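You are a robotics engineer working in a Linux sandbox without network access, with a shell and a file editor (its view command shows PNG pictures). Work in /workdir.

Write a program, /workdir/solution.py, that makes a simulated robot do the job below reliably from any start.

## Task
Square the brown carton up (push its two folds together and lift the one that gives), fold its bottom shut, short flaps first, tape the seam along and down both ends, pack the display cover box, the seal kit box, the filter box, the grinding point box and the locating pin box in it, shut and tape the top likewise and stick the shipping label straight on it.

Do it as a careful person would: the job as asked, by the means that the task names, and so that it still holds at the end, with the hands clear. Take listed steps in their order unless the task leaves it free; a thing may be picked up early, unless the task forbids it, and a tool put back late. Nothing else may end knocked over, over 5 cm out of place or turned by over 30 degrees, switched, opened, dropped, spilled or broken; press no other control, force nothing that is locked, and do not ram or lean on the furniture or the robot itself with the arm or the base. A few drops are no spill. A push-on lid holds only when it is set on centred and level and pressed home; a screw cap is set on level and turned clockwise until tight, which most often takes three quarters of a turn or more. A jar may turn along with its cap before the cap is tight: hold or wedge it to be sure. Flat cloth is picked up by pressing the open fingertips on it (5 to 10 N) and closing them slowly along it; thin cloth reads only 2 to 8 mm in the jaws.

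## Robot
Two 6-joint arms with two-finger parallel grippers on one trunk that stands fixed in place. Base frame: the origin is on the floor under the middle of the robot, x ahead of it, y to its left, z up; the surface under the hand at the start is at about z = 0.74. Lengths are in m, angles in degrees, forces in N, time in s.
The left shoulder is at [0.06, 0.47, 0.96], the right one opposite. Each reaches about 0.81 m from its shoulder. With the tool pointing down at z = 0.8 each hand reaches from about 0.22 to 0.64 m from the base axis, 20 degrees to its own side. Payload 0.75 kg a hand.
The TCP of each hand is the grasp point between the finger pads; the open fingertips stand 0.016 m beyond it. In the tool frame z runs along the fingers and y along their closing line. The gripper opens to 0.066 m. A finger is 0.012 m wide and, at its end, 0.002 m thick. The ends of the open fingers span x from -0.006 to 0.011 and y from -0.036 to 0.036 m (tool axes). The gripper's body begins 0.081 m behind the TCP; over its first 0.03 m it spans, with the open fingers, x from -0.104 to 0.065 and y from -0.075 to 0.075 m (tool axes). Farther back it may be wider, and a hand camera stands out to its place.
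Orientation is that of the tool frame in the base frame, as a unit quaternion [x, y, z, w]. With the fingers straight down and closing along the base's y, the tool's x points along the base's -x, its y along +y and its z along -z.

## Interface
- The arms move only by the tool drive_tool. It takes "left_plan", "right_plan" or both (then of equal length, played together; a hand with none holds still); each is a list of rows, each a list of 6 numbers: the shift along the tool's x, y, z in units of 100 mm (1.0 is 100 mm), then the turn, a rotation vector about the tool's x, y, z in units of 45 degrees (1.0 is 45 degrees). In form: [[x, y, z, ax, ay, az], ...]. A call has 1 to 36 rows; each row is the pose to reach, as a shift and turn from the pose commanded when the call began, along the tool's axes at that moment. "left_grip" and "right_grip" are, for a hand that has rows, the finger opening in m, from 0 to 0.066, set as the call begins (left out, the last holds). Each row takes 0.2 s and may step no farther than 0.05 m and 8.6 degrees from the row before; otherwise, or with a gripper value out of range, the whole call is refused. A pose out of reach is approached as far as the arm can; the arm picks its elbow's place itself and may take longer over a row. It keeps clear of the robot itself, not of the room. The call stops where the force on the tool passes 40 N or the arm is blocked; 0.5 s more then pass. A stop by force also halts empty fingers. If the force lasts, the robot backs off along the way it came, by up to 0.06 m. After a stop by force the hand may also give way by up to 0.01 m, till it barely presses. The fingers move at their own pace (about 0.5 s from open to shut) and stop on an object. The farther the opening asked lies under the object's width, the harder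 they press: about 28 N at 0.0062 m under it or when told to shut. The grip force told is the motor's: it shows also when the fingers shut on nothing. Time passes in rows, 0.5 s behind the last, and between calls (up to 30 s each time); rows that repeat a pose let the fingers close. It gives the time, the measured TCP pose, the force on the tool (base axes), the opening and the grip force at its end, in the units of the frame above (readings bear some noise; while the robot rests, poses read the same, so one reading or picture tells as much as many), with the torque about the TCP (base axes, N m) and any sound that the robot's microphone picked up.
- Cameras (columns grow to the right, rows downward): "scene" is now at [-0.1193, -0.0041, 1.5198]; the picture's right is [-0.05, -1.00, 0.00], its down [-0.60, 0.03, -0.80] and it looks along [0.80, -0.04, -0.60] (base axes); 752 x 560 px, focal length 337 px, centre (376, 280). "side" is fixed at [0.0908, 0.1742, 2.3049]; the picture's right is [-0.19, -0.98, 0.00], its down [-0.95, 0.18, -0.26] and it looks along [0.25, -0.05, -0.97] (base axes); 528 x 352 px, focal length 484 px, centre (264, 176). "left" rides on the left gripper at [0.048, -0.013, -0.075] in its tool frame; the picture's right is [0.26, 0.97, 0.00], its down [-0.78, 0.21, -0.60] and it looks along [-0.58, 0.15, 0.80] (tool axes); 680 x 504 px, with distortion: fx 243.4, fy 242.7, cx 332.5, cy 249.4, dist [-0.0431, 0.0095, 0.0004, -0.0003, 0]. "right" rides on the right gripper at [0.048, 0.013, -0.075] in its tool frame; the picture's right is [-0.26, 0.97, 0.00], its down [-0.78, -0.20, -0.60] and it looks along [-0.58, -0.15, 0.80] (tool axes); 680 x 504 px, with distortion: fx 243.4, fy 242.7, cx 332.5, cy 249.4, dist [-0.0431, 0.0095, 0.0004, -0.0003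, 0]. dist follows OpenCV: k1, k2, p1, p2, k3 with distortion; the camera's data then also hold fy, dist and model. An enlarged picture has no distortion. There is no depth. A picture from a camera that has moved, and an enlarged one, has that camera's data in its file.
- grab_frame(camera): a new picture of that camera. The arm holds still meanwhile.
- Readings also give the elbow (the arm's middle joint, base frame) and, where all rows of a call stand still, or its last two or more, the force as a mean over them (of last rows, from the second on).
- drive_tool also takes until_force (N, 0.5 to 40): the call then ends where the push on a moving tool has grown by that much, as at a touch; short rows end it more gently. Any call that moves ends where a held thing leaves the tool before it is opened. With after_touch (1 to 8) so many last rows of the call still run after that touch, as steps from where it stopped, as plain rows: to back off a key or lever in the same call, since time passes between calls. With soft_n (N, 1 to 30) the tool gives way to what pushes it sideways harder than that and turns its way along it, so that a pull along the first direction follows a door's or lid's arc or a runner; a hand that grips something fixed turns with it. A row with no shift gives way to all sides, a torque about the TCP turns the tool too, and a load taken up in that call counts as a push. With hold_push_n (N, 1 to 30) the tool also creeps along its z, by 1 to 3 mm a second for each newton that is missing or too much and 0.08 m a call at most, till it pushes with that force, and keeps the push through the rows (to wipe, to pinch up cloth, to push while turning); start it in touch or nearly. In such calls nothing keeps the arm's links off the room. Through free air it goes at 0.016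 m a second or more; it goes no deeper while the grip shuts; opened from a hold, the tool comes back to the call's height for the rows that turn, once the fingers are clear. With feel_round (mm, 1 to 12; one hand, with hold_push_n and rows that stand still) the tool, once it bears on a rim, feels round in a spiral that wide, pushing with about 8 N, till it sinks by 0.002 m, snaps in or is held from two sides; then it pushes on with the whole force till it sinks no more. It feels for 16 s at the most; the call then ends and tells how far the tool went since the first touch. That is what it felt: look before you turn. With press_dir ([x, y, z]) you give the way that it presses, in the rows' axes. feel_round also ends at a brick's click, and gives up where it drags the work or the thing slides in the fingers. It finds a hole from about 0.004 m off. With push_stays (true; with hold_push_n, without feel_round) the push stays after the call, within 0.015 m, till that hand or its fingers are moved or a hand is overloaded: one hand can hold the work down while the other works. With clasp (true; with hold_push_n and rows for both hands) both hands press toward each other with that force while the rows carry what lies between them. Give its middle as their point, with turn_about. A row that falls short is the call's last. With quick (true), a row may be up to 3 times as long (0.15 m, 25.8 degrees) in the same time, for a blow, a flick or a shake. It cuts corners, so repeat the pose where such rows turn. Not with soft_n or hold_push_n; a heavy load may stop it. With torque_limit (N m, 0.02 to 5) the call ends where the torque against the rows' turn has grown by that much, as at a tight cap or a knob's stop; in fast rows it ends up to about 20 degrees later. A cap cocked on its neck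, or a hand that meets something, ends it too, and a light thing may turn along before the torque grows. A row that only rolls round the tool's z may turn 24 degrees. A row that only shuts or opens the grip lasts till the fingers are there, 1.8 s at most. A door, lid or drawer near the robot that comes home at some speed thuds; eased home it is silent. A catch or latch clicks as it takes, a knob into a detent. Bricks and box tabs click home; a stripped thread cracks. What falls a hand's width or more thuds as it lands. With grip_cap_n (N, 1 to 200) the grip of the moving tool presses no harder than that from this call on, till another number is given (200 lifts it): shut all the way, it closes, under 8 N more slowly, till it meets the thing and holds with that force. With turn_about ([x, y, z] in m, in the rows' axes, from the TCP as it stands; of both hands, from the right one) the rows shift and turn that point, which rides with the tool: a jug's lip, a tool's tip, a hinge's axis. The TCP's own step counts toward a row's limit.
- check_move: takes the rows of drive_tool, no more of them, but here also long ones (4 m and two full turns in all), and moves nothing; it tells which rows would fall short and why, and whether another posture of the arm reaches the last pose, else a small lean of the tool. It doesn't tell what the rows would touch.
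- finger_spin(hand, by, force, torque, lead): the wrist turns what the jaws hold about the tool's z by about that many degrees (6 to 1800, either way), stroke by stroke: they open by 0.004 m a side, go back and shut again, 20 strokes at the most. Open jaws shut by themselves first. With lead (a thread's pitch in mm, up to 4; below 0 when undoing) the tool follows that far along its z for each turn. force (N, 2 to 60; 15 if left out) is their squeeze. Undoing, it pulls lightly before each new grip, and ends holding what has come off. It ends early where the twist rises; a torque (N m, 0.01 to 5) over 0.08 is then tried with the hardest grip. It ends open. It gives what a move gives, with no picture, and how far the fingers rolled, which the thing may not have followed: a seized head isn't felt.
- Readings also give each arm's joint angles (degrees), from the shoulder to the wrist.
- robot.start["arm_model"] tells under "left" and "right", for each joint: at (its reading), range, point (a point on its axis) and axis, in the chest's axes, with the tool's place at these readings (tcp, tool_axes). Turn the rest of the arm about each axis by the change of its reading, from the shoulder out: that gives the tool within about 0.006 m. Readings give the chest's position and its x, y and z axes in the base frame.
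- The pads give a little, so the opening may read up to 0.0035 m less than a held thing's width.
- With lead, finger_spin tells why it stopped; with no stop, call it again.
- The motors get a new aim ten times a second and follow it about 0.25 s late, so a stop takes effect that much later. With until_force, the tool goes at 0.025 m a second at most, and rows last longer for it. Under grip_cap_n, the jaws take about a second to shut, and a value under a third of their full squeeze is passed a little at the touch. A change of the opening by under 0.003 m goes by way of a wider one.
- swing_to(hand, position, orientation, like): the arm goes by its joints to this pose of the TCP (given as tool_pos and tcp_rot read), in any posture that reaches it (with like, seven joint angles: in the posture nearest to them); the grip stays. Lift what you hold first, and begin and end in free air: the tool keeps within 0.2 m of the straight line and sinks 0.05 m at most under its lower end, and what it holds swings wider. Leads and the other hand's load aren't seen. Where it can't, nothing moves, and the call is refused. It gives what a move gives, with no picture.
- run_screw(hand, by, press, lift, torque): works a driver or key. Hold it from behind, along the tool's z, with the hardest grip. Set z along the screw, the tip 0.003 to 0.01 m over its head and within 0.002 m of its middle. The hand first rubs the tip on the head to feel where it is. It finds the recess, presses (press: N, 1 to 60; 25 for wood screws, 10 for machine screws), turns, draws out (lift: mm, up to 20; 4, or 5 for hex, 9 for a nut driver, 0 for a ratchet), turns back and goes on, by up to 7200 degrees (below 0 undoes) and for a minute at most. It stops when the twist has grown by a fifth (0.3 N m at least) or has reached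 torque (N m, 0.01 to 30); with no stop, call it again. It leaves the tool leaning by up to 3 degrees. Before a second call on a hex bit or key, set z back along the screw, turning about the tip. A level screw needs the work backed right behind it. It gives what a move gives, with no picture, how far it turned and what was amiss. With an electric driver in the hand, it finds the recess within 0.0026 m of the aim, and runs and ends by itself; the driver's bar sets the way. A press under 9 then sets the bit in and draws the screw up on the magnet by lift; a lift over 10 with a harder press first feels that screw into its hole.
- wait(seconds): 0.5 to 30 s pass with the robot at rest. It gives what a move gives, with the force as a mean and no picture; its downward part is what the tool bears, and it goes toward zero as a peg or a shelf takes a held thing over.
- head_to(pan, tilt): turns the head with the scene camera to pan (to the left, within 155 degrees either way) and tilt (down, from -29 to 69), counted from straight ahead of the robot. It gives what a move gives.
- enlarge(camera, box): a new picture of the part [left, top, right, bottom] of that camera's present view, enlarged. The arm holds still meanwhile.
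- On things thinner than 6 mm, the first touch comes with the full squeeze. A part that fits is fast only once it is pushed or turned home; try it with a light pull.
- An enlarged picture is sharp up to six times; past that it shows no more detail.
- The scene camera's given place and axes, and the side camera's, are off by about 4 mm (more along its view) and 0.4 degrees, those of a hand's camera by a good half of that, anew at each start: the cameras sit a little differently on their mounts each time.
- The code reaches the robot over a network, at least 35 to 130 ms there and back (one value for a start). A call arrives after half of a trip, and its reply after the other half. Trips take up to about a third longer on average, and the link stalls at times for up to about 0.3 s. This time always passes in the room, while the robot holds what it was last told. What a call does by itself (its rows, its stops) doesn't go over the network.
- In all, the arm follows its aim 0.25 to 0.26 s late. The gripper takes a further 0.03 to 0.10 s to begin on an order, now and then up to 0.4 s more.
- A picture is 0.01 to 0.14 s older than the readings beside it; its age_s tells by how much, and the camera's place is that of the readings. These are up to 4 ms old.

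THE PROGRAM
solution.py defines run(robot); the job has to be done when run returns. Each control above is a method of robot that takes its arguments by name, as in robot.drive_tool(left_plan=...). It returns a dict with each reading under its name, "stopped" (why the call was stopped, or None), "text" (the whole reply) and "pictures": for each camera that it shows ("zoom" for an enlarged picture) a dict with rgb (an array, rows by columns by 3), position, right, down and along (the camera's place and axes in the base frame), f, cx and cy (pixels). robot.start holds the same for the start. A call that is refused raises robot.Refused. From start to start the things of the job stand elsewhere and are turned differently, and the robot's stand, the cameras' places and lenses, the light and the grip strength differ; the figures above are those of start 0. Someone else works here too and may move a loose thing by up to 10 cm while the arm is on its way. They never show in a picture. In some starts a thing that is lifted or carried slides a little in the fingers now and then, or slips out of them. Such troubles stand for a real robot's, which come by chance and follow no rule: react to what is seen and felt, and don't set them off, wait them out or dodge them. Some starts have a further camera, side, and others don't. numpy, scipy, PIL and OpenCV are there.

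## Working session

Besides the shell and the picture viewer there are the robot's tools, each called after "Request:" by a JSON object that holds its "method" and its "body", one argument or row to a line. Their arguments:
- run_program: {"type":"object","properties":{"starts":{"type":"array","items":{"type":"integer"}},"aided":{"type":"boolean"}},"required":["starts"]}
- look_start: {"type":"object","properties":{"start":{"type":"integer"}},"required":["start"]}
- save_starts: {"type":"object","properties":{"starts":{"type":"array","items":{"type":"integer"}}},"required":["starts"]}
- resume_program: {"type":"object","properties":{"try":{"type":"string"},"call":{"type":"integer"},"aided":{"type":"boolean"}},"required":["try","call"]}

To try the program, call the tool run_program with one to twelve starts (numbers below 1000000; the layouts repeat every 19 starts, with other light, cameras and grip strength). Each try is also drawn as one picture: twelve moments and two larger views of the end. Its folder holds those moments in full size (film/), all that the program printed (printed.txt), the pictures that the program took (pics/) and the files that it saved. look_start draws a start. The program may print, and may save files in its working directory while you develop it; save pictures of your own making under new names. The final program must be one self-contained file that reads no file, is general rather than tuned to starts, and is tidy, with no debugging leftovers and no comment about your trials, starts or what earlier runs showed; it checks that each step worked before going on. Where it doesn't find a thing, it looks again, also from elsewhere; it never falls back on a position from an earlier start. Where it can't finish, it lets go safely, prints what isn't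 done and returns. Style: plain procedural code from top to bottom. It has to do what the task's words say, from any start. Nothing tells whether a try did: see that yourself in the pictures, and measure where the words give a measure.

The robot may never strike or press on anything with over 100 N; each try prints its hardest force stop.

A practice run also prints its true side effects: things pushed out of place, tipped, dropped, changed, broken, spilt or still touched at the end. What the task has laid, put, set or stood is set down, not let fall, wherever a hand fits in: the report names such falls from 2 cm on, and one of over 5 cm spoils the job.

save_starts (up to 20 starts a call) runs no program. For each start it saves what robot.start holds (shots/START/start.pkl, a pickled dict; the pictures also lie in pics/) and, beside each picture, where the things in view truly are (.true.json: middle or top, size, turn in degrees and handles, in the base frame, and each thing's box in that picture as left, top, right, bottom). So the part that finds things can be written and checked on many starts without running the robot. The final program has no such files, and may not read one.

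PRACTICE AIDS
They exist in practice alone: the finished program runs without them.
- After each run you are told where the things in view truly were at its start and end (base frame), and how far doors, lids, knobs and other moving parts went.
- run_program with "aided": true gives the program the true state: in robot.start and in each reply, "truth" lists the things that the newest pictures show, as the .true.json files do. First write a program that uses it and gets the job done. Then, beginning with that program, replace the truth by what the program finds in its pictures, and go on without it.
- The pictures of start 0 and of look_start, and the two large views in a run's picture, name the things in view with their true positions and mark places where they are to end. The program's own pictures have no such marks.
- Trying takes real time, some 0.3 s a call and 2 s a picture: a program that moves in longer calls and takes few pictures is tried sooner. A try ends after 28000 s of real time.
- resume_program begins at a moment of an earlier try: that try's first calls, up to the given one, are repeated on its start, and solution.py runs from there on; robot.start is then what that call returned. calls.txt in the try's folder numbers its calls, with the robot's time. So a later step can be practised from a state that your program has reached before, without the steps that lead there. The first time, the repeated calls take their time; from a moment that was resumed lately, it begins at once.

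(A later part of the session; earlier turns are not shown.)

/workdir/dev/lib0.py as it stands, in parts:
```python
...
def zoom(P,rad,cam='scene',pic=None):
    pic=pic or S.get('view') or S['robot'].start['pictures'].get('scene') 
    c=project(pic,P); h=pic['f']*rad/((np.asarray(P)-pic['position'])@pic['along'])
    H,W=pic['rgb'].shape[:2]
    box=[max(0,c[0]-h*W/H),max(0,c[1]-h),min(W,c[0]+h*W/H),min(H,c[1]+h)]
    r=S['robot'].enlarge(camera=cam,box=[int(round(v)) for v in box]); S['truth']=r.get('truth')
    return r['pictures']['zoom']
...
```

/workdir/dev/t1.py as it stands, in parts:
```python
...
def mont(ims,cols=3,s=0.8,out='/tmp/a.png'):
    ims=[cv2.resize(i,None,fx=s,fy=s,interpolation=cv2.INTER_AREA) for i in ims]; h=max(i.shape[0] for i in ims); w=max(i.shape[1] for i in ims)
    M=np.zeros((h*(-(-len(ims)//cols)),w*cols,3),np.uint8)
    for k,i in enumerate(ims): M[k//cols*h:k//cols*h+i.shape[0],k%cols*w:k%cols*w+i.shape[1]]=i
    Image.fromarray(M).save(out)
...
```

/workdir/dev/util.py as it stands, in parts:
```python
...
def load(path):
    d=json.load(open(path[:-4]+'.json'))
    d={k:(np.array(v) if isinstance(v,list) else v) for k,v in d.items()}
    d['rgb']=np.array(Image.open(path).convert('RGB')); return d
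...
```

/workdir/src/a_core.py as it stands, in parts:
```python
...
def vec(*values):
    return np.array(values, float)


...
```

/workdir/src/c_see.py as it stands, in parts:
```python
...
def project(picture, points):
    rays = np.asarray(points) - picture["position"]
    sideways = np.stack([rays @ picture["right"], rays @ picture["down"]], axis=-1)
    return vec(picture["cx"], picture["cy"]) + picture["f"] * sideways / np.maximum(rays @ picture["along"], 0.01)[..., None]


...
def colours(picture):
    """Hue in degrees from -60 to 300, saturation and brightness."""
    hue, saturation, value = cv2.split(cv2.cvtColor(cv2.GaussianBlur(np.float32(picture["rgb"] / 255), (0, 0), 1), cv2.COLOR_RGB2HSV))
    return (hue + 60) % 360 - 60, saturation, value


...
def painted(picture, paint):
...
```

Request:
{"method": "run_program", "body": {
  "starts": [1,2,5,8,9,11],
  "aided": true
}}

```text
start 1: the program crashed; ended at 79 s after 81 calls; force stops 0; side effects: none; picture: runs/057_start1/film.png
truly, at the start (base frame, m): display cover box middle [0.549, 0.441, 0.752], turned 48.0 degrees; brown carton inside top [0.444, 0.165, 0.818], turned -87.0 degrees; seal kit box middle [0.703, 0.211, 0.752], turned 19.0 degrees; filter box middle [0.455, 0.586, 0.758], turned 146.0 degrees; grinding point box middle [0.44, 0.333, 0.751], turned 132.0 degrees; locating pin box middle [0.478, -0.398, 0.754], turned -130.0 degrees; shipping label middle [0.673, 0.417, 0.815], turned -80.0 degrees; brown carton back bottom flap middle [0.408, 0.013, 0.751], turned to 0.0 degrees (shut 90.0, open 0.0); brown carton front bottom flap middle [0.4, 0.163, 0.742], turned to 0.0 degrees (shut 90.0, open 0.0); brown carton back wall middle [0.497,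 0.018, 0.751], turned to 178.0 degrees (shut 90.0, open 0.0); brown carton left bottom flap middle [0.402, 0.198, 0.748], turned to 0.0 degrees (shut 90.0, open 0.0); brown carton left wall middle [0.487, 0.202, 0.748], turned to 2.0 degrees (shut 90.0, open 0.0); brown carton back top flap middle [0.585, 0.022, 0.751], turned to 0.0 degrees (shut 90.0, open 0.0); brown carton front top flap middle [0.577, 0.172, 0.742], turned to 0.0 degrees (shut 90.0, open 0.0); brown carton left top flap middle [0.572, 0.207, 0.748], turned to 0.0 degrees (shut 90.0, open 0.0); label feeder middle [0.699, 0.421, 0.777], turned -80.0 degrees
truly, at the end (base frame, m): display cover box middle [0.549, 0.441, 0.752], turned 48.0 degrees; brown carton inside top [0.444, 0.165, 0.818], turned -87.0 degrees; seal kit box middle [0.703, 0.211, 0.752], turned 19.0 degrees; filter box middle [0.455, 0.586, 0.758], turned 146.0 degrees; grinding point box middle [0.44, 0.333, 0.751], turned 132.0 degrees; locating pin box middle [0.478, -0.398, 0.754], turned -130.0 degrees; shipping label middle [0.673, 0.417, 0.815], turned -80.0 degrees; label feeder middle [0.699, 0.421, 0.777], turned -80.0 degrees
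truly, parts that move: brown carton back bottom flap turns from 90 (shut) to 0 (open) degrees: 0 at the start, 0 to 0 on the way, 0 at the end; brown carton front bottom flap turns from 90 (shut) to 0 (open) degrees: 0 at the start, 0 to 0 on the way, 0 at the end; brown carton back wall turns from 90 (shut) to 0 (open) degrees: 178 at the start, 178 to 178 on the way, 178 at the end; brown carton left bottom flap turns from 90 (shut) to 0 (open) degrees: 0 at the start, 0 to 0 on the way, 0 at the end; brown carton left wall turns from 90 (shut) to 0 (open) degrees: 2 at the start, 2 to 2 on the way, 2 at the end; brown carton back top flap turns from 90 (shut) to 0 (open) degrees: 0 at the start, 0 to 0 on the way, 0 at the end; brown carton front top flap turns from 90 (shut) to 0 (open) degrees: 0 at the start, 0 to 0 on the way, 0 at the end; brown carton left top flap turns from 90 (shut) to 0 (open) degrees: 0 at the start, 0 to 0 on the way, 0 at the end
Traceback (most recent call last):
  File "solution.py", line 1485, in run
    begin(robot); get_ready(); mark('ready'); survey(); mark('surveyed')
                                              ~~~~~~^^
  File "solution.py", line 871, in survey
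    state["things"] = {name: find_box(name, picture) or search(name, lambda: find_box(name)) for name in BOXES}
                                                        ~~~~~~^^^^^^^^^^^^^^^^^^^^^^^^^^^^^^
  File "solution.py", line 525, in search
    raise Trouble(f"the {name} is not to be seen")
<run_path>.Trouble: the display cover box is not to be seen

start 2: the program ran to its end; ended at 119 s after 112 calls; force stops 0; side effects: none; picture: runs/057_start2/film.png
truly, at the start (base frame, m): brown carton middle [0.465, 0.125, 0.742], turned -90.0 degrees; display cover box middle [0.344, 0.31, 0.752], turned -98.0 degrees; brown carton inside top [0.42, 0.125, 0.818], turned -90.0 degrees; seal kit box middle [0.67, 0.221, 0.752], turned -18.0 degrees; filter box middle [0.489, 0.428, 0.758], turned -147.0 degrees; grinding point box middle [0.357, 0.568, 0.751], turned 152.0 degrees; locating pin box middle [0.484, -0.443, 0.754], turned -180.0 degrees; shipping label middle [0.6, 0.37, 0.815], turned -90.0 degrees; brown carton back bottom flap middle [0.376, -0.025, 0.751], turned to 0.0 degrees (shut 90.0, open 0.0); brown carton back wall middle [0.465, -0.025, 0.751], turned to 178.0 degrees (shut 90.0, open 0.0); brown carton front bottom flap middle [0.376, 0.125, 0.742], turned to 0.0 degrees (shut 90.0, open 0.0); brown carton left bottom flap middle [0.38, 0.16, 0.748], turned to 0.0 degrees (shut 90.0, open 0.0); brown carton left wall middle [0.465, 0.16, 0.748], turned to 2.0 degrees (shut 90.0, open 0.0); brown carton back top flap middle [0.554, -0.025, 0.751], turned to 0.0 degrees (shut 90.0, open 0.0); label feeder middle [0.626, 0.37, 0.777], turned -90.0 degrees; brown carton front top flap middle [0.554, 0.125, 0.742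], turned to 0.0 degrees (shut 90.0, open 0.0)
truly, at the end (base frame, m): brown carton middle [0.469, -0.019, 0.742], turned -82.0 degrees; display cover box middle [0.344, 0.31, 0.752], turned -98.0 degrees; brown carton inside top [0.424, -0.026, 0.818], turned -82.0 degrees; seal kit box middle [0.67, 0.221, 0.752], turned -18.0 degrees; filter box middle [0.489, 0.428, 0.758], turned -147.0 degrees; grinding point box middle [0.357, 0.568, 0.751], turned 152.0 degrees; locating pin box middle [0.484, -0.443, 0.754], turned -180.0 degrees; shipping label middle [0.6, 0.37, 0.815], turned -90.0 degrees; red tape gun middle [0.496, -0.33, 0.769], turned -10.0 degrees; label feeder middle [0.626, 0.37, 0.777], turned -90.0 degrees; brown carton right bottom flap middle [0.411, -0.214, 0.744], turned to -0.0 degrees (shut 90.0, open 0.0)
truly, parts that move: brown carton back bottom flap turns from 90 (shut) to 0 (open) degrees: 0 at the start, 0 to 0.1 on the way, 0.1 at the end; brown carton back wall turns from 90 (shut) to 0 (open) degrees: 178 at the start, 178 to 178 on the way, 178 at the end; brown carton front bottom flap turns from 90 (shut) to 0 (open) degrees: 0 at the start, 0 to 0 on the way, 0 at the end; brown carton left bottom flap turns from 90 (shut) to 0 (open) degrees: 0 at the start, 0 to 0 on the way, 0 at the end; brown carton left wall turns from 90 (shut) to 0 (open) degrees: 2 at the start, 2 to 2 on the way, 2 at the end; brown carton back top flap turns from 90 (shut) to 0 (open) degrees: 0 at the start, 0 to 0 on the way, 0 at the end; brown carton front top flap turns from 90 (shut) to 0 (open) degrees: 0 at the start, 0 to 0 on the way, 0 at the end; brown carton left top flap turns from 90 (shut) to 0 (open) degrees: 0 at the start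, 0 to 0 on the way, 0 at the end

start 5: the program crashed; ended at 79 s after 80 calls; force stops 0; side effects: none; picture: runs/057_start5/film.png
truly, at the start (base frame, m): brown carton middle [0.395, 0.077, 0.742], turned -82.0 degrees; display cover box middle [0.472, 0.318, 0.752], turned -164.0 degrees; brown carton inside top [0.351, 0.07, 0.818], turned -82.0 degrees; seal kit box middle [0.377, 0.444, 0.752], turned 110.0 degrees; filter box middle [0.346, 0.322, 0.758], turned 103.0 degrees; grinding point box middle [0.402, 0.533, 0.751], turned 24.0 degrees; locating pin box middle [0.341, -0.448, 0.754], turned -9.0 degrees; shipping label middle [0.682, 0.29, 0.815], turned -117.0 degrees; brown carton back bottom flap middle [0.328, -0.084, 0.751], turned to 0.0 degrees (shut 90.0, open 0.0); brown carton back wall middle [0.416, -0.072, 0.751], turned to 178.0 degrees (shut 90.0, open 0.0); brown carton front bottom flap middle [0.307, 0.064, 0.742], turned to 0.0 degrees (shut 90.0, open 0.0); brown carton left bottom flap middle [0.306, 0.099, 0.748], turned to 0.0 degrees (shut 90.0, open 0.0); brown carton left wall middle [0.39, 0.111, 0.748], turned to 2.0 degrees (shut 90.0, open 0.0); brown carton back top flap middle [0.504, -0.059, 0.751], turned to 0.0 degrees (shut 90.0, open 0.0); brown carton front top flap middle [0.483, 0.09, 0.742], turned to 0.0 degrees (shut 90.0, open 0.0); brown carton left top flap middle [0.474, 0.124, 0.748], turned to 0.0 degrees (shut 90.0, open 0.0)
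truly, at the end (base frame, m): brown carton middle [0.395, 0.077, 0.742], turned -82.0 degrees; display cover box middle [0.472, 0.318, 0.752], turned -164.0 degrees; brown carton inside top [0.351, 0.07, 0.818], turned -82.0 degrees; seal kit box middle [0.377, 0.444, 0.752], turned 110.0 degrees; filter box middle [0.346, 0.322, 0.758], turned 103.0 degrees; grinding point box middle [0.402, 0.533, 0.751], turned 24.0 degrees; locating pin box middle [0.341, -0.448, 0.754], turned -9.0 degrees; shipping label middle [0.682, 0.29, 0.815], turned -117.0 degrees; red tape gun middle [0.53, -0.292, 0.769], turned -7.0 degrees
truly, parts that move: brown carton back bottom flap turns from 90 (shut) to 0 (open) degrees: 0 at the start, 0 to 0 on the way, 0 at the end; brown carton back wall turns from 90 (shut) to 0 (open) degrees: 178 at the start, 178 to 178 on the way, 178 at the end; brown carton front bottom flap turns from 90 (shut) to 0 (open) degrees: 0 at the start, 0 to 0 on the way, 0 at the end; brown carton left bottom flap turns from 90 (shut) to 0 (open) degrees: 0 at the start, 0 to 0 on the way, 0 at the end; brown carton left wall turns from 90 (shut) to 0 (open) degrees: 2 at the start, 2 to 2 on the way, 2 at the end; brown carton back top flap turns from 90 (shut) to 0 (open) degrees: 0 at the start, 0 to 0 on the way, 0 at the end; brown carton front top flap turns from 90 (shut) to 0 (open) degrees: 0 at the start, 0 to 0 on the way, 0 at the end; brown carton left top flap turns from 90 (shut) to 0 (open) degrees: 0 at the start, 0 to 0 on the way, 0 at the end
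Traceback (most recent call last):
  File "solution.py", line 1485, in run
    begin(robot); get_ready(); mark('ready'); survey(); mark('surveyed')
                                              ~~~~~~^^
  File "solution.py", line 871, in survey
    state["things"] = {name: find_box(name, picture) or search(name, lambda: find_box(name)) for name in BOXES}
                                                        ~~~~~~^^^^^^^^^^^^^^^^^^^^^^^^^^^^^^
  File "solution.py", line 525, in search
    raise Trouble(f"the {name} is not to be seen")
<run_path>.Trouble: the display cover box is not to be seen

start 8: the program crashed; ended at 77 s after 81 calls; force stops 0; side effects: none; picture: runs/057_start8/film.png
truly, at the start (base frame, m): brown carton middle [0.326, 0.074, 0.742], turned -93.0 degrees; display cover box middle [0.287, 0.354, 0.752], turned 143.0 degrees; brown carton inside top [0.281, 0.077, 0.818], turned -93.0 degrees; seal kit box middle [0.412, 0.31, 0.752], turned 110.0 degrees; filter box middle [0.281, 0.502, 0.758], turned 167.0 degrees; grinding point box middle [0.397, 0.41, 0.751], turned 158.0 degrees; locating pin box middle [0.263, -0.501, 0.754], turned 116.0 degrees; shipping label middle [0.521, 0.345, 0.815], turned -65.0 degrees; brown carton back wall middle [0.317, -0.075, 0.751], turned to 178.0 degrees (shut 90.0, open 0.0); brown carton back bottom flap middle [0.228, -0.07, 0.751], turned to 0.0 degrees (shut 90.0, open 0.0); brown carton front bottom flap middle [0.237, 0.08, 0.742], turned to 0.0 degrees (shut 90.0, open 0.0); brown carton left wall middle [0.328, 0.109, 0.748], turned to 2.0 degrees (shut 90.0, open 0.0); brown carton left bottom flap middle [0.243, 0.115, 0.748], turned to 0.0 degrees (shut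 90.0, open 0.0); brown carton back top flap middle [0.405, -0.081, 0.751], turned to 0.0 degrees (shut 90.0, open 0.0); brown carton front top flap middle [0.414, 0.069, 0.742], turned to 0.0 degrees (shut 90.0, open 0.0); brown carton left top flap middle [0.413, 0.104, 0.748], turned to 0.0 degrees (shut 90.0, open 0.0)
truly, at the end (base frame, m): brown carton middle [0.326, 0.074, 0.742], turned -93.0 degrees; display cover box middle [0.287, 0.354, 0.752], turned 143.0 degrees; brown carton inside top [0.281, 0.077, 0.818], turned -93.0 degrees; seal kit box middle [0.412, 0.31, 0.752], turned 110.0 degrees; filter box middle [0.281, 0.502, 0.758], turned 167.0 degrees; grinding point box middle [0.397, 0.41, 0.751], turned 158.0 degrees; locating pin box middle [0.263, -0.501, 0.754], turned 116.0 degrees; shipping label middle [0.521, 0.345, 0.815], turned -65.0 degrees; red tape gun middle [0.449, -0.344, 0.769], turned 1.0 degrees; label feeder middle [0.544, 0.357, 0.777], turned -65.0 degrees
truly, parts that move: brown carton back wall turns from 90 (shut) to 0 (open) degrees: 178 at the start, 178 to 178 on the way, 178 at the end; brown carton back bottom flap turns from 90 (shut) to 0 (open) degrees: 0 at the start, 0 to 0 on the way, 0 at the end; brown carton front bottom flap turns from 90 (shut) to 0 (open) degrees: 0 at the start, 0 to 0 on the way, 0 at the end; brown carton left wall turns from 90 (shut) to 0 (open) degrees: 2 at the start, 2 to 2 on the way, 2 at the end; brown carton left bottom flap turns from 90 (shut) to 0 (open) degrees: 0 at the start, 0 to 0 on the way, 0 at the end; brown carton back top flap turns from 90 (shut) to 0 (open) degrees: 0 at the start, 0 to 0 on the way, 0 at the end; brown carton front top flap turns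 from 90 (shut) to 0 (open) degrees: 0 at the start, 0 to 0 on the way, 0 at the end; brown carton left top flap turns from 90 (shut) to 0 (open) degrees: 0 at the start, 0 to 0 on the way, 0 at the end
Traceback (most recent call last):
  File "solution.py", line 1485, in run
    begin(robot); get_ready(); mark('ready'); survey(); mark('surveyed')
                                              ~~~~~~^^
  File "solution.py", line 871, in survey
    state["things"] = {name: find_box(name, picture) or search(name, lambda: find_box(name)) for name in BOXES}
                                                        ~~~~~~^^^^^^^^^^^^^^^^^^^^^^^^^^^^^^
  File "solution.py", line 525, in search
    raise Trouble(f"the {name} is not to be seen")
<run_path>.Trouble: the display cover box is not to be seen

start 9: the program crashed; ended at 80 s after 80 calls; force stops 0; side effects: none; picture: runs/057_start9/film.png
truly, at the start (base frame, m): brown carton middle [0.365, 0.125, 0.742], turned -90.0 degrees; display cover box middle [0.272, 0.505, 0.752], turned -140.0 degrees; brown carton inside top [0.32, 0.125, 0.818], turned -90.0 degrees; seal kit box middle [0.482, 0.479, 0.752], turned 111.0 degrees; filter box middle [0.377, 0.296, 0.758], turned -62.0 degrees; grinding point box middle [0.383, 0.47, 0.751], turned 166.0 degrees; locating pin box middle [0.348, -0.465, 0.754], turned 28.0 degrees; shipping label middle [0.5, 0.37, 0.815], turned -90.0 degrees; brown carton back bottom flap middle [0.276, -0.025, 0.751], turned to 0.0 degrees (shut 90.0, open 0.0); brown carton back wall middle [0.365, -0.025, 0.751], turned to 178.0 degrees (shut 90.0, open 0.0); brown carton front bottom flap middle [0.276, 0.125, 0.742], turned to 0.0 degrees (shut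 90.0, open 0.0); label feeder middle [0.526, 0.37, 0.777], turned -90.0 degrees; brown carton left bottom flap middle [0.28, 0.16, 0.748], turned to 0.0 degrees (shut 90.0, open 0.0); brown carton back top flap middle [0.454, -0.025, 0.751], turned to 0.0 degrees (shut 90.0, open 0.0); brown carton left wall middle [0.365, 0.16, 0.748], turned to 2.0 degrees (shut 90.0, open 0.0); brown carton front top flap middle [0.454, 0.125, 0.742], turned to 0.0 degrees (shut 90.0, open 0.0)
truly, at the end (base frame, m): brown carton middle [0.365, 0.125, 0.742], turned -90.0 degrees; display cover box middle [0.272, 0.505, 0.752], turned -140.0 degrees; brown carton inside top [0.32, 0.125, 0.818], turned -90.0 degrees; seal kit box middle [0.482, 0.479, 0.752], turned 111.0 degrees; filter box middle [0.386, 0.299, 0.758], turned -58.0 degrees; grinding point box middle [0.383, 0.47, 0.751], turned 166.0 degrees; locating pin box middle [0.348, -0.465, 0.754], turned 28.0 degrees; shipping label middle [0.5, 0.37, 0.815], turned -90.0 degrees; label feeder middle [0.526, 0.37, 0.777], turned -90.0 degrees; red tape gun middle [0.389, -0.276, 0.769], turned 10.0 degrees
truly, parts that move: brown carton back bottom flap turns from 90 (shut) to 0 (open) degrees: 0 at the start, 0 to 0 on the way, 0 at the end; brown carton back wall turns from 90 (shut) to 0 (open) degrees: 178 at the start, 178 to 178 on the way, 178 at the end; brown carton front bottom flap turns from 90 (shut) to 0 (open) degrees: 0 at the start, 0 to 0 on the way, 0 at the end; brown carton left bottom flap turns from 90 (shut) to 0 (open) degrees: 0 at the start, 0 to 0 on the way, 0 at the end; brown carton back top flap turns from 90 (shut) to 0 (open) degrees: 0 at the start, 0 to 0 on the way, 0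 at the end; brown carton left wall turns from 90 (shut) to 0 (open) degrees: 2 at the start, 2 to 2 on the way, 2 at the end; brown carton front top flap turns from 90 (shut) to 0 (open) degrees: 0 at the start, 0 to 0 on the way, 0 at the end; brown carton left top flap turns from 90 (shut) to 0 (open) degrees: 0 at the start, 0 to 0 on the way, 0 at the end
Traceback (most recent call last):
  File "solution.py", line 1485, in run
    begin(robot); get_ready(); mark('ready'); survey(); mark('surveyed')
                                              ~~~~~~^^
  File "solution.py", line 871, in survey
    state["things"] = {name: find_box(name, picture) or search(name, lambda: find_box(name)) for name in BOXES}
                                                        ~~~~~~^^^^^^^^^^^^^^^^^^^^^^^^^^^^^^
  File "solution.py", line 525, in search
    raise Trouble(f"the {name} is not to be seen")
<run_path>.Trouble: the display cover box is not to be seen

start 11: the program crashed; ended at 78 s after 80 calls; force stops 0; side effects: none; picture: runs/057_start11/film.png
truly, at the start (base frame, m): brown carton middle [0.39, 0.129, 0.742], turned -109.0 degrees; display cover box middle [0.257, 0.438, 0.752], turned -25.0 degrees; brown carton inside top [0.348, 0.144, 0.818], turned -109.0 degrees; seal kit box middle [0.412, 0.317, 0.752], turned -158.0 degrees; filter box middle [0.385, 0.464, 0.758], turned 51.0 degrees; grinding point box middle [0.244, 0.567, 0.751], turned 132.0 degrees; locating pin box middle [0.292, -0.447, 0.754], turned -122.0 degrees; shipping label middle [0.5, 0.37, 0.815], turned -90.0 degrees; brown carton back bottom flap middle [0.257, 0.017, 0.751], turned to 0.0 degrees (shut 90.0, open 0.0); brown carton back wall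 middle [0.341, -0.012, 0.751], turned to 178.0 degrees (shut 90.0, open 0.0); brown carton back top flap middle [0.424, -0.042, 0.751], turned to 0.0 degrees (shut 90.0, open 0.0); brown carton front bottom flap middle [0.306, 0.159, 0.742], turned to 0.0 degrees (shut 90.0, open 0.0); brown carton left bottom flap middle [0.322, 0.191, 0.748], turned to 0.0 degrees (shut 90.0, open 0.0); label feeder middle [0.526, 0.37, 0.777], turned -90.0 degrees; brown carton left wall middle [0.402, 0.162, 0.748], turned to 2.0 degrees (shut 90.0, open 0.0); brown carton front top flap middle [0.474, 0.1, 0.742], turned to 0.0 degrees (shut 90.0, open 0.0)
truly, at the end (base frame, m): brown carton middle [0.39, 0.129, 0.742], turned -109.0 degrees; display cover box middle [0.257, 0.438, 0.752], turned -25.0 degrees; brown carton inside top [0.348, 0.144, 0.818], turned -109.0 degrees; seal kit box middle [0.412, 0.317, 0.752], turned -158.0 degrees; filter box middle [0.385, 0.464, 0.758], turned 51.0 degrees; grinding point box middle [0.244, 0.567, 0.751], turned 132.0 degrees; locating pin box middle [0.292, -0.447, 0.754], turned -122.0 degrees; shipping label middle [0.5, 0.37, 0.815], turned -90.0 degrees; label feeder middle [0.526, 0.37, 0.777], turned -90.0 degrees; red tape gun middle [0.389, -0.276, 0.769], turned 10.0 degrees
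truly, parts that move: brown carton back bottom flap turns from 90 (shut) to 0 (open) degrees: 0 at the start, 0 to 0 on the way, 0 at the end; brown carton back wall turns from 90 (shut) to 0 (open) degrees: 178 at the start, 178 to 178 on the way, 178 at the end; brown carton back top flap turns from 90 (shut) to 0 (open) degrees: 0 at the start, 0 to 0 on the way, 0 at the end; brown carton front bottom flap turns from 90 (shut) to 0 (open) degrees: 0 at the start, 0 to 0 on the way, 0 at the end; brown carton left bottom flap turns from 90 (shut) to 0 (open) degrees: 0 at the start, 0 to 0 on the way, 0 at the end; brown carton left wall turns from 90 (shut) to 0 (open) degrees: 2 at the start, 2 to 2 on the way, 2 at the end; brown carton front top flap turns from 90 (shut) to 0 (open) degrees: 0 at the start, 0 to 0 on the way, 0 at the end; brown carton left top flap turns from 90 (shut) to 0 (open) degrees: 0 at the start, 0 to 0 on the way, 0 at the end
Traceback (most recent call last):
  File "solution.py", line 1485, in run
    begin(robot); get_ready(); mark('ready'); survey(); mark('surveyed')
                                              ~~~~~~^^
  File "solution.py", line 871, in survey
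    state["things"] = {name: find_box(name, picture) or search(name, lambda: find_box(name)) for name in BOXES}
                                                        ~~~~~~^^^^^^^^^^^^^^^^^^^^^^^^^^^^^^
  File "solution.py", line 525, in search
    raise Trouble(f"the {name} is not to be seen")
<run_path>.Trouble: the display cover box is not to be seen
```

```bash
cd /workdir; for d in runs/057_*; do echo == $d; grep -E "^(ERR|MARK|STOP|rise|[0-9]+ -?[0-9]+$| ?C=|  SHORT)" $d/log.txt | cut -c1-110 | tr '\n' ';' | cut -c1-1500; echo; tail -3 $d/printed.txt; done
```

```text
== runs/057_start1
MARK ready 62 t 72.4;

  File "solution.py", line 525, in search
    raise Trouble(f"the {name} is not to be seen")
<run_path>.Trouble: the display cover box is not to be seen
== runs/057_start11
MARK ready 62 t 71.5;

  File "solution.py", line 525, in search
    raise Trouble(f"the {name} is not to be seen")
<run_path>.Trouble: the display cover box is not to be seen
== runs/057_start2
MARK ready 62 t 69.9;MARK surveyed 71 t 69.9;ERR display cover box [6.6 0.3];ERR seal kit box [ 7.  -1.8];ERR filter box [ 6.  -0.6];ERR grinding point box [ 5.3 -0.6];ERR locating pin box [ 3.6 -4.2];ERR label [ 6.1 -1. ];ERR gun [6.7 1.3];rise 0.0006934010959150916;14 43;15 64;17 78;26 72;36 62; C=([0.458, 0.089, 0.742], -86.0, 0) Fbf=0.0 bbf=0.1 btf=0.0 bw=178.0 lbf=0.0 ltf=0.0 lw=2.0 rbf=-0.0; C=([0.469, -0.019, 0.742], -82.0, 0) Fbf=0.0 Ftf=0.0 bbf=0.1 btf=0.0 bw=178.0 lbf=0.0 lw=2.0 rbf=-0.0; C=([0.469, -0.019, 0.742], -82.0, 0) Fbf=0.0 Ftf=0.0 bbf=0.1 btf=0.0 bw=178.0 lbf=0.0 lw=2.0 rbf=-0.0; C=([0.469, -0.019, 0.742], -82.0, 0) Fbf=0.0 Ftf=0.0 bbf=0.1 btf=0.0 bw=178.0 lbf=0.0 ltf=0.0 lw=2.0; C=([0.469, -0.019, 0.742], -82.0, 0) rbf=-0.0;MARK squared 112 t 119.1;

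== runs/057_start5
MARK ready 62 t 72.1;

  File "solution.py", line 525, in search
    raise Trouble(f"the {name} is not to be seen")
<run_path>.Trouble: the display cover box is not to be seen
== runs/057_start8
MARK ready 62 t 70.5;

  File "solution.py", line 525, in search
    raise Trouble(f"the {name} is not to be seen")
<run_path>.Trouble: the display cover box is not to be seen
== runs/057_start9
MARK ready 62 t 73.7;

  File "solution.py", line 525, in search
    raise Trouble(f"the {name} is not to be seen")
<run_path>.Trouble: the display cover box is not to be seen
```

```bash
cd /workdir && for d in runs/057_*; do echo == $d; grep -E "^(calib|touch)" $d/log.txt | sed "s/array(//g; s/ \+/ /g" | cut -c1-330; done; grep -E "^(table|hinge|pinch|rise|open|stance)" runs/057_start2/log.txt | cut -c1-150; grep -h "^block white" runs/057_*/log.txt | cut -c1-150 | head -12
```

```text
== runs/057_start1
calib 18 {'left': [-1.4524, 0.0308, 0.0928, 2.2442, 1.5426, 0. ]), 'right': [-0.7204, 0.1421, -0.3995, 3.1118, 0.3792, -0. ])} [ 0.0005 0.0021 -0.006 0.1732 -0.2863 -0.5595] [1.5 2. 0.3 1.7 0.3 0.9 2.4 1.4 1.1 0.7 1.1 1.5 0. 0.3 0.7 0.7 1.3 1.1]
touch l tip [0.484 0.304 0.738] err [-1. 2. 2.] rot [0.1 0. 0.5] F [-4. 1. 13.] w 0.0 q [21. 39. 93. -0. 48. 48.]
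touch r tip [ 0.507 -0.126 0.739] err [ 1. -1. 3.] rot [ 0.1 0.2 -0.4] F [-8. -4. 11.] w 0.0 q [37. 59. 52. 0. 69. 49.]
calib 20 {'left': [-1.3852, -0.1508, 0.0419, 2.3301, 1.6133, -0. ]), 'right': [-0.7172, 0.0614, -0.4438, 3.1738, 0.4463, -0. ])} [ 0.0012 0.0036 -0.0064 0.3546 -0.3286 -0.5306] [1. 1.7 0.3 1.5 0.5 1. 2.1 1.6 1.4 1. 0.7 0.9 0.6 0.7 1. 0.6 1.8 1.3 1.8 1.3 0.3 0.1]
== runs/057_start11
calib 18 {'left': [ 1.094 , 0.2261, -0.0995, -0.7275, -0.8459, 0. ]), 'right': [-1.1423, 0.1076, -0.2873, 1.0625, 3.3174, 0. ])} [ 0.0009 0.005 -0.0049 -0.1139 0.5699 0.6049] [1.4 1.6 1.3 0.3 0.1 0.4 1.1 1.3 0.6 0.8 0.7 1. 0.4 0.2 0.6 0.7 1. 1.8]
touch l tip [0.441 0.264 0.739] err [-0. 0. 3.] rot [-0.1 0.1 0.6] F [-6. 3. 13.] w 0.0 q [28. 36. 99. 0. 45. 53.]
touch r tip [ 0.301 -0.141 0.74 ] err [-1. -0. 4.] rot [-0. 0.2 -0.4] F [-3. -3. 18.] w 0.0 q [ 53. 33. 106. 0. 42. 71.]
calib 20 {'left': [ 1.0976, 0.1075, -0.1183, -0.6836, -0.7609, 0. ]), 'right': [-1.1511, 0.0997, -0.3454, 1.1214, 3.3823, 0. ])} [ 0.0004 0.0065 -0.005 0.0544 0.6014 0.614 ] [1. 1.2 1. 0.4 0.3 0.3 1.1 1.2 0.7 1.2 0.4 0.3 0.6 0.4 0.8 0.7 1.2 2. 1.8 1.6 0.6 0.2]
== runs/057_start2
calib 18 {'left': [-0.3288, -0.1141, -0.2498, 1.3769, -0.5594, -0. ]), 'right': [ 1.0334, 0.1014, -0.469 , -3.113 , 0.2818, 0. ])} [ 0.0001 0.0031 -0.0018 -0.156 -0.1818 -0.1936] [1.3 1.4 0.7 1.5 0.2 0.1 0.4 0.5 0.8 0.7 0.4 0.9 0.7 0.6 0.8 0.8 1.4 1.3]
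touch l tip [0.481 0.258 0.741] err [-0. 1. 5.] rot [-0. 0. 0.5] F [-4. 2. 18.] w 0.0 q [26. 41. 88. 0. 51. 50.]
touch r tip [ 0.478 -0.172 0.742] err [ 0. -2. 6.] rot [-0. 0.3 -0.6] F [-6. -4. 16.] w 0.0 q [35. 48. 74. 0. 58. 51.]
calib 20 {'left': [-0.305 , 0.0056, -0.2347, 1.3678, -0.5632, 0. ]), 'right': [ 0.991 , 0.3146, -0.4598, -3.1345, 0.2661, 0. ])} [ 0.0001 0.0034 -0.0014 -0.1837 -0.1768 -0.1785] [1.3 1.4 0.8 1.6 0.1 0.4 0.5 0.4 1. 1.1 0.2 0.5 1. 1.2 0.7 1.1 1.2 1.1 0.7 0.7 0.1 0.4]
== runs/057_start5
calib 18 {'left': [ 0.7278, 0.0402, -0.1156, -1.8233, -1.3131, -0. ]), 'right': [-2.769 , -0.3487, 0.1596, 6.7845, 0.0995, -0. ])} [-0.0045 -0.0019 0.0015 0.459 0.0922 0.4584] [1.2 1.7 1.7 1.6 0.2 1. 0.4 2.5 0.5 0.9 0.7 1.2 0.5 0.4 0.5 0.4 0.3 1.5]
touch l tip [0.37 0.212 0.74 ] err [-1. 2. 4.] rot [0.2 0.4 0.5] F [-5. 4. 19.] w 0.0 q [ 39. 32. 107. 0. 41. 62.]
touch r tip [ 0.433 -0.214 0.74 ] err [-0. -1. 3.] rot [ 0.3 0.1 -0.6] F [-4. -1. 13.] w 0.0 q [34. 39. 94. 0. 48. 55.]
calib 20 {'left': [ 0.7056, 0.0542, -0.1456, -1.7913, -1.2888, -0. ]), 'right': [-2.7109, -0.3878, 0.1157, 6.8536, 0.1505, 0. ])} [-0.0049 -0.0011 0.0015 0.5518 0.1064 0.4429] [1. 1.4 1.6 1.8 0.1 0.9 0.5 2.5 0.8 1.3 0.3 0.6 0.9 0.7 0.5 0.4 0.4 1.7 1.2 1.8 0.2 0. ]
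== runs/057_start8
calib 18 {'left': [-0.3756, 0.1865, 0.0174, 0.0055, 2.44 , 0. ]), 'right': [-1.0132, 0.0671, -0.1371, 3.2376, 1.3665, -0. ])} [-0.0021 0.0018 0.0003 0.19 -0.0295 -0.1972] [1. 1.6 0.5 0.7 0.1 0.6 1. 2.3 0.8 1.2 0.9 1.2 0.4 0.3 0.8 0.6 1. 0.7]
touch l tip [0.327 0.211 0.738] err [-0. 0. 2.] rot [-0.2 -0.1 0.4] F [-2. 1. 18.] w 0.0 q [ 43. 28. 115. 0. 36. 68.]
touch r tip [ 0.309 -0.216 0.739] err [ 1. -0. 3.] rot [ 0.1 -0.1 -0.9] F [-3. -2. 17.] w 0.0 q [ 45. 26. 119. 0. 34. 72.]
calib 20 {'left': [-0.3497, -0.0186, 0.0121, 0.0558, 2.5113, -0. ]), 'right': [-0.9923, -0.0744, -0.2318, 3.3349, 1.4798, -0. ])} [-0.0024 0.0035 -0.0001 0.4028 -0.0127 -0.2444] [1.1 1.1 0.3 0.4 0.3 0.8 0.7 2.1 1. 1.4 0.7 0.6 0.7 0.3 0.9 0.7 1.2 1.3 1.2 2. 0.5 0.2]
== runs/057_start9
calib 18 {'left': [ 0.0984, 0.0339, 0.1533, -0.2928, -0.2508, 0. ]), 'right': [ 0.4109, 0.1383, -0.0863, -0.5355, -0.0334, 0. ])} [ 0.0033 -0.0008 -0.0025 0.2507 -0.0748 -0.3553] [1.8 1.6 2.8 1.2 2.3 0.1 0.5 1.1 0.5 0.8 1.7 0.6 1.4 0.9 0.3 0.6 2.9 1. ]
touch l tip [0.364 0.263 0.739] err [-0. -2. 3.] rot [-0.2 0. 0.4] F [-4. 1. 16.] w 0.0 q [ 34. 28. 116. 0. 36. 62.]
touch r tip [ 0.362 -0.165 0.74 ] err [-1. -1. 4.] rot [-0.1 0.3 -0.2] F [-2. -1. 17.] w 0.0 q [ 45. 36. 100. 0. 45. 63.]
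calib 20 {'left': [ 0.1243, -0.0379, 0.0729, -0.2042, -0.176 , 0. ]), 'right': [ 0.3907, 0.0888, -0.0988, -0.5101, 0.0002, 0. ])} [ 0.0037 0.0002 -0.0027 0.3774 -0.0957 -0.2987] [1.2 1.5 2.9 1.1 2.4 0. 0.6 1.1 0.6 1. 1.1 0.2 1.6 1.2 0.6 0.6 3.4 1. 1.9 0.8 0.1 0. ]
stance (np.float64(4.191527801764053), (-0.015, (10, 0)))
table l tip [0.457 0.247 0.742] err [ 0. -0.  3.] rot [-0.1 -0.2 -0.4] F [-9.  6. 14.] w 0.0 q [ 18.  34. 111.  59.  29. -37.]
table r tip [ 0.46  -0.136  0.746] err [ 4. -0.  3.] rot [ 0.  -0.4 -0.7] F [-6. -4.  8.] w 0.03 q [33. 43. 87. 25. 42. 16.]
rise 0.0006934010959150916
hinge l tip [0.457 0.247 0.742] err [ 0. -0.  3.] rot [-0.2 -0.1 -0.3] F [-10.   6.  14.] w 0.0 q [ 18.  34. 111.  59.  29. -37.]
hinge r tip [ 0.456 -0.13   0.755] err [-0. -0.  0.] rot [ 0.1 -0.  -0.2] F [ 7.  4. -4.] w 0.03 q [34. 42. 86. 25. 43. 17.]
pinch l tip [0.462 0.237 0.742] err [5. 1. 1.] rot [-0.4 -0.   0.7] F [-4. 11.  5.] w 0.0 q [ 19.  35. 110.  59.  29. -34.]
pinch r tip [ 0.453 -0.118  0.757] err [-3.  5.  3.] rot [ 0.1 -0.2  0.2] F [-2. -9. -1.] w 0.0312 q [35. 42. 85. 24. 43. 19.]
open l tip [0.445 0.208 0.746] err [-11. -28.   4.] rot [-1.  -0.1 -3.3] F [ 0. -1.  2.] w 0.0 q [ 22.  35. 110.  63.  30. -39.]
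open r tip [ 0.435 -0.069  0.842] err [-21.  27.   3.] rot [0.9 0.2 2.7] F [ 1.  1. -4.] w 0.03 q [38. 35. 83. 31. 49. 17.]
block white [0.7435 0.4595 0.    ] [(np.float64(5.3), array([0.7404, 0.4596, 0.    ]), np.float64(-12.0))]
block white [0.5594 0.4534 0.    ] [(np.float64(5.5), array([0.5598, 0.4535, 0.    ]), np.float64(48.0))]
block white [0.7435 0.4595 0.    ] [(np.float64(5.3), array([0.7405, 0.4597, 0.    ]), np.float64(-12.0))]
block white [0.5595 0.4535 0.    ] [(np.float64(5.6), array([0.561 , 0.4543, 0.    ]), np.float64(48.0))]
block white [0.7456 0.4575 0.    ] [(np.float64(5.0), array([0.743 , 0.4571, 0.    ]), np.float64(-14.0))]
block white [0.5618 0.4539 0.    ] [(np.float64(4.9), array([0.5607, 0.4527, 0.    ]), np.float64(47.0))]
block white [0.7429 0.4624 0.    ] [(np.float64(7.4), array([0.7423, 0.4627, 0.    ]), np.float64(106.0))]
block white [0.5598 0.4539 0.    ] [(np.float64(7.0), array([0.5602, 0.4542, 0.    ]), np.float64(48.0))]
block white [0.8914 0.0452 0.    ] [(np.float64(20.6), array([0.9071, 0.0457, 0.    ]), np.float64(-178.0))]
block white [0.2634 0.4388 0.    ] [(np.float64(5.8), array([0.2642, 0.4401, 0.    ]), np.float64(-26.0))]
block white [0.56  0.398 0.   ] [(np.float64(6.7), array([0.5583, 0.3994, 0.    ]), np.float64(-20.0))]
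block white [0.2632 0.4387 0.    ] [(np.float64(5.9), array([0.2645, 0.4404, 0.    ]), np.float64(-26.0))]
```

```bash
cd /workdir && cat > /tmp/v2.py <<'E'
exec(open('/workdir/dev/t1.py').read())
lay=pickle.load(open('/workdir/dev/lay.pkl','rb'))
ims=[];ms=[]
for n in (1,5,8,9,11):
    c=vec(*lay[n][1]['display cover box']['centre']); best=None
    for f in sorted(glob.glob('/workdir/runs/057_start%d/pics/*zoom.png'%n))[20:]:
        p=load(f); u=project(p,c); d=np.linalg.norm(u-(376,280))
        if p['f']>1500 and d<120: best=p;break
    u=project(best,c).astype(int); sl=np.s_[max(u[1]-140,0):u[1]+140,max(u[0]-150,0):u[0]+150]
    ims.append(best['rgb'][sl]); h,s,v=colours(best); ms.append(np.uint8(np.dstack([painted(best,'white')*255,np.clip(s*600,0,255),v*255]))[sl])
mont(ims+ms,5,0.9)
E
python3 /tmp/v2.py
```

```text
(no output)
```

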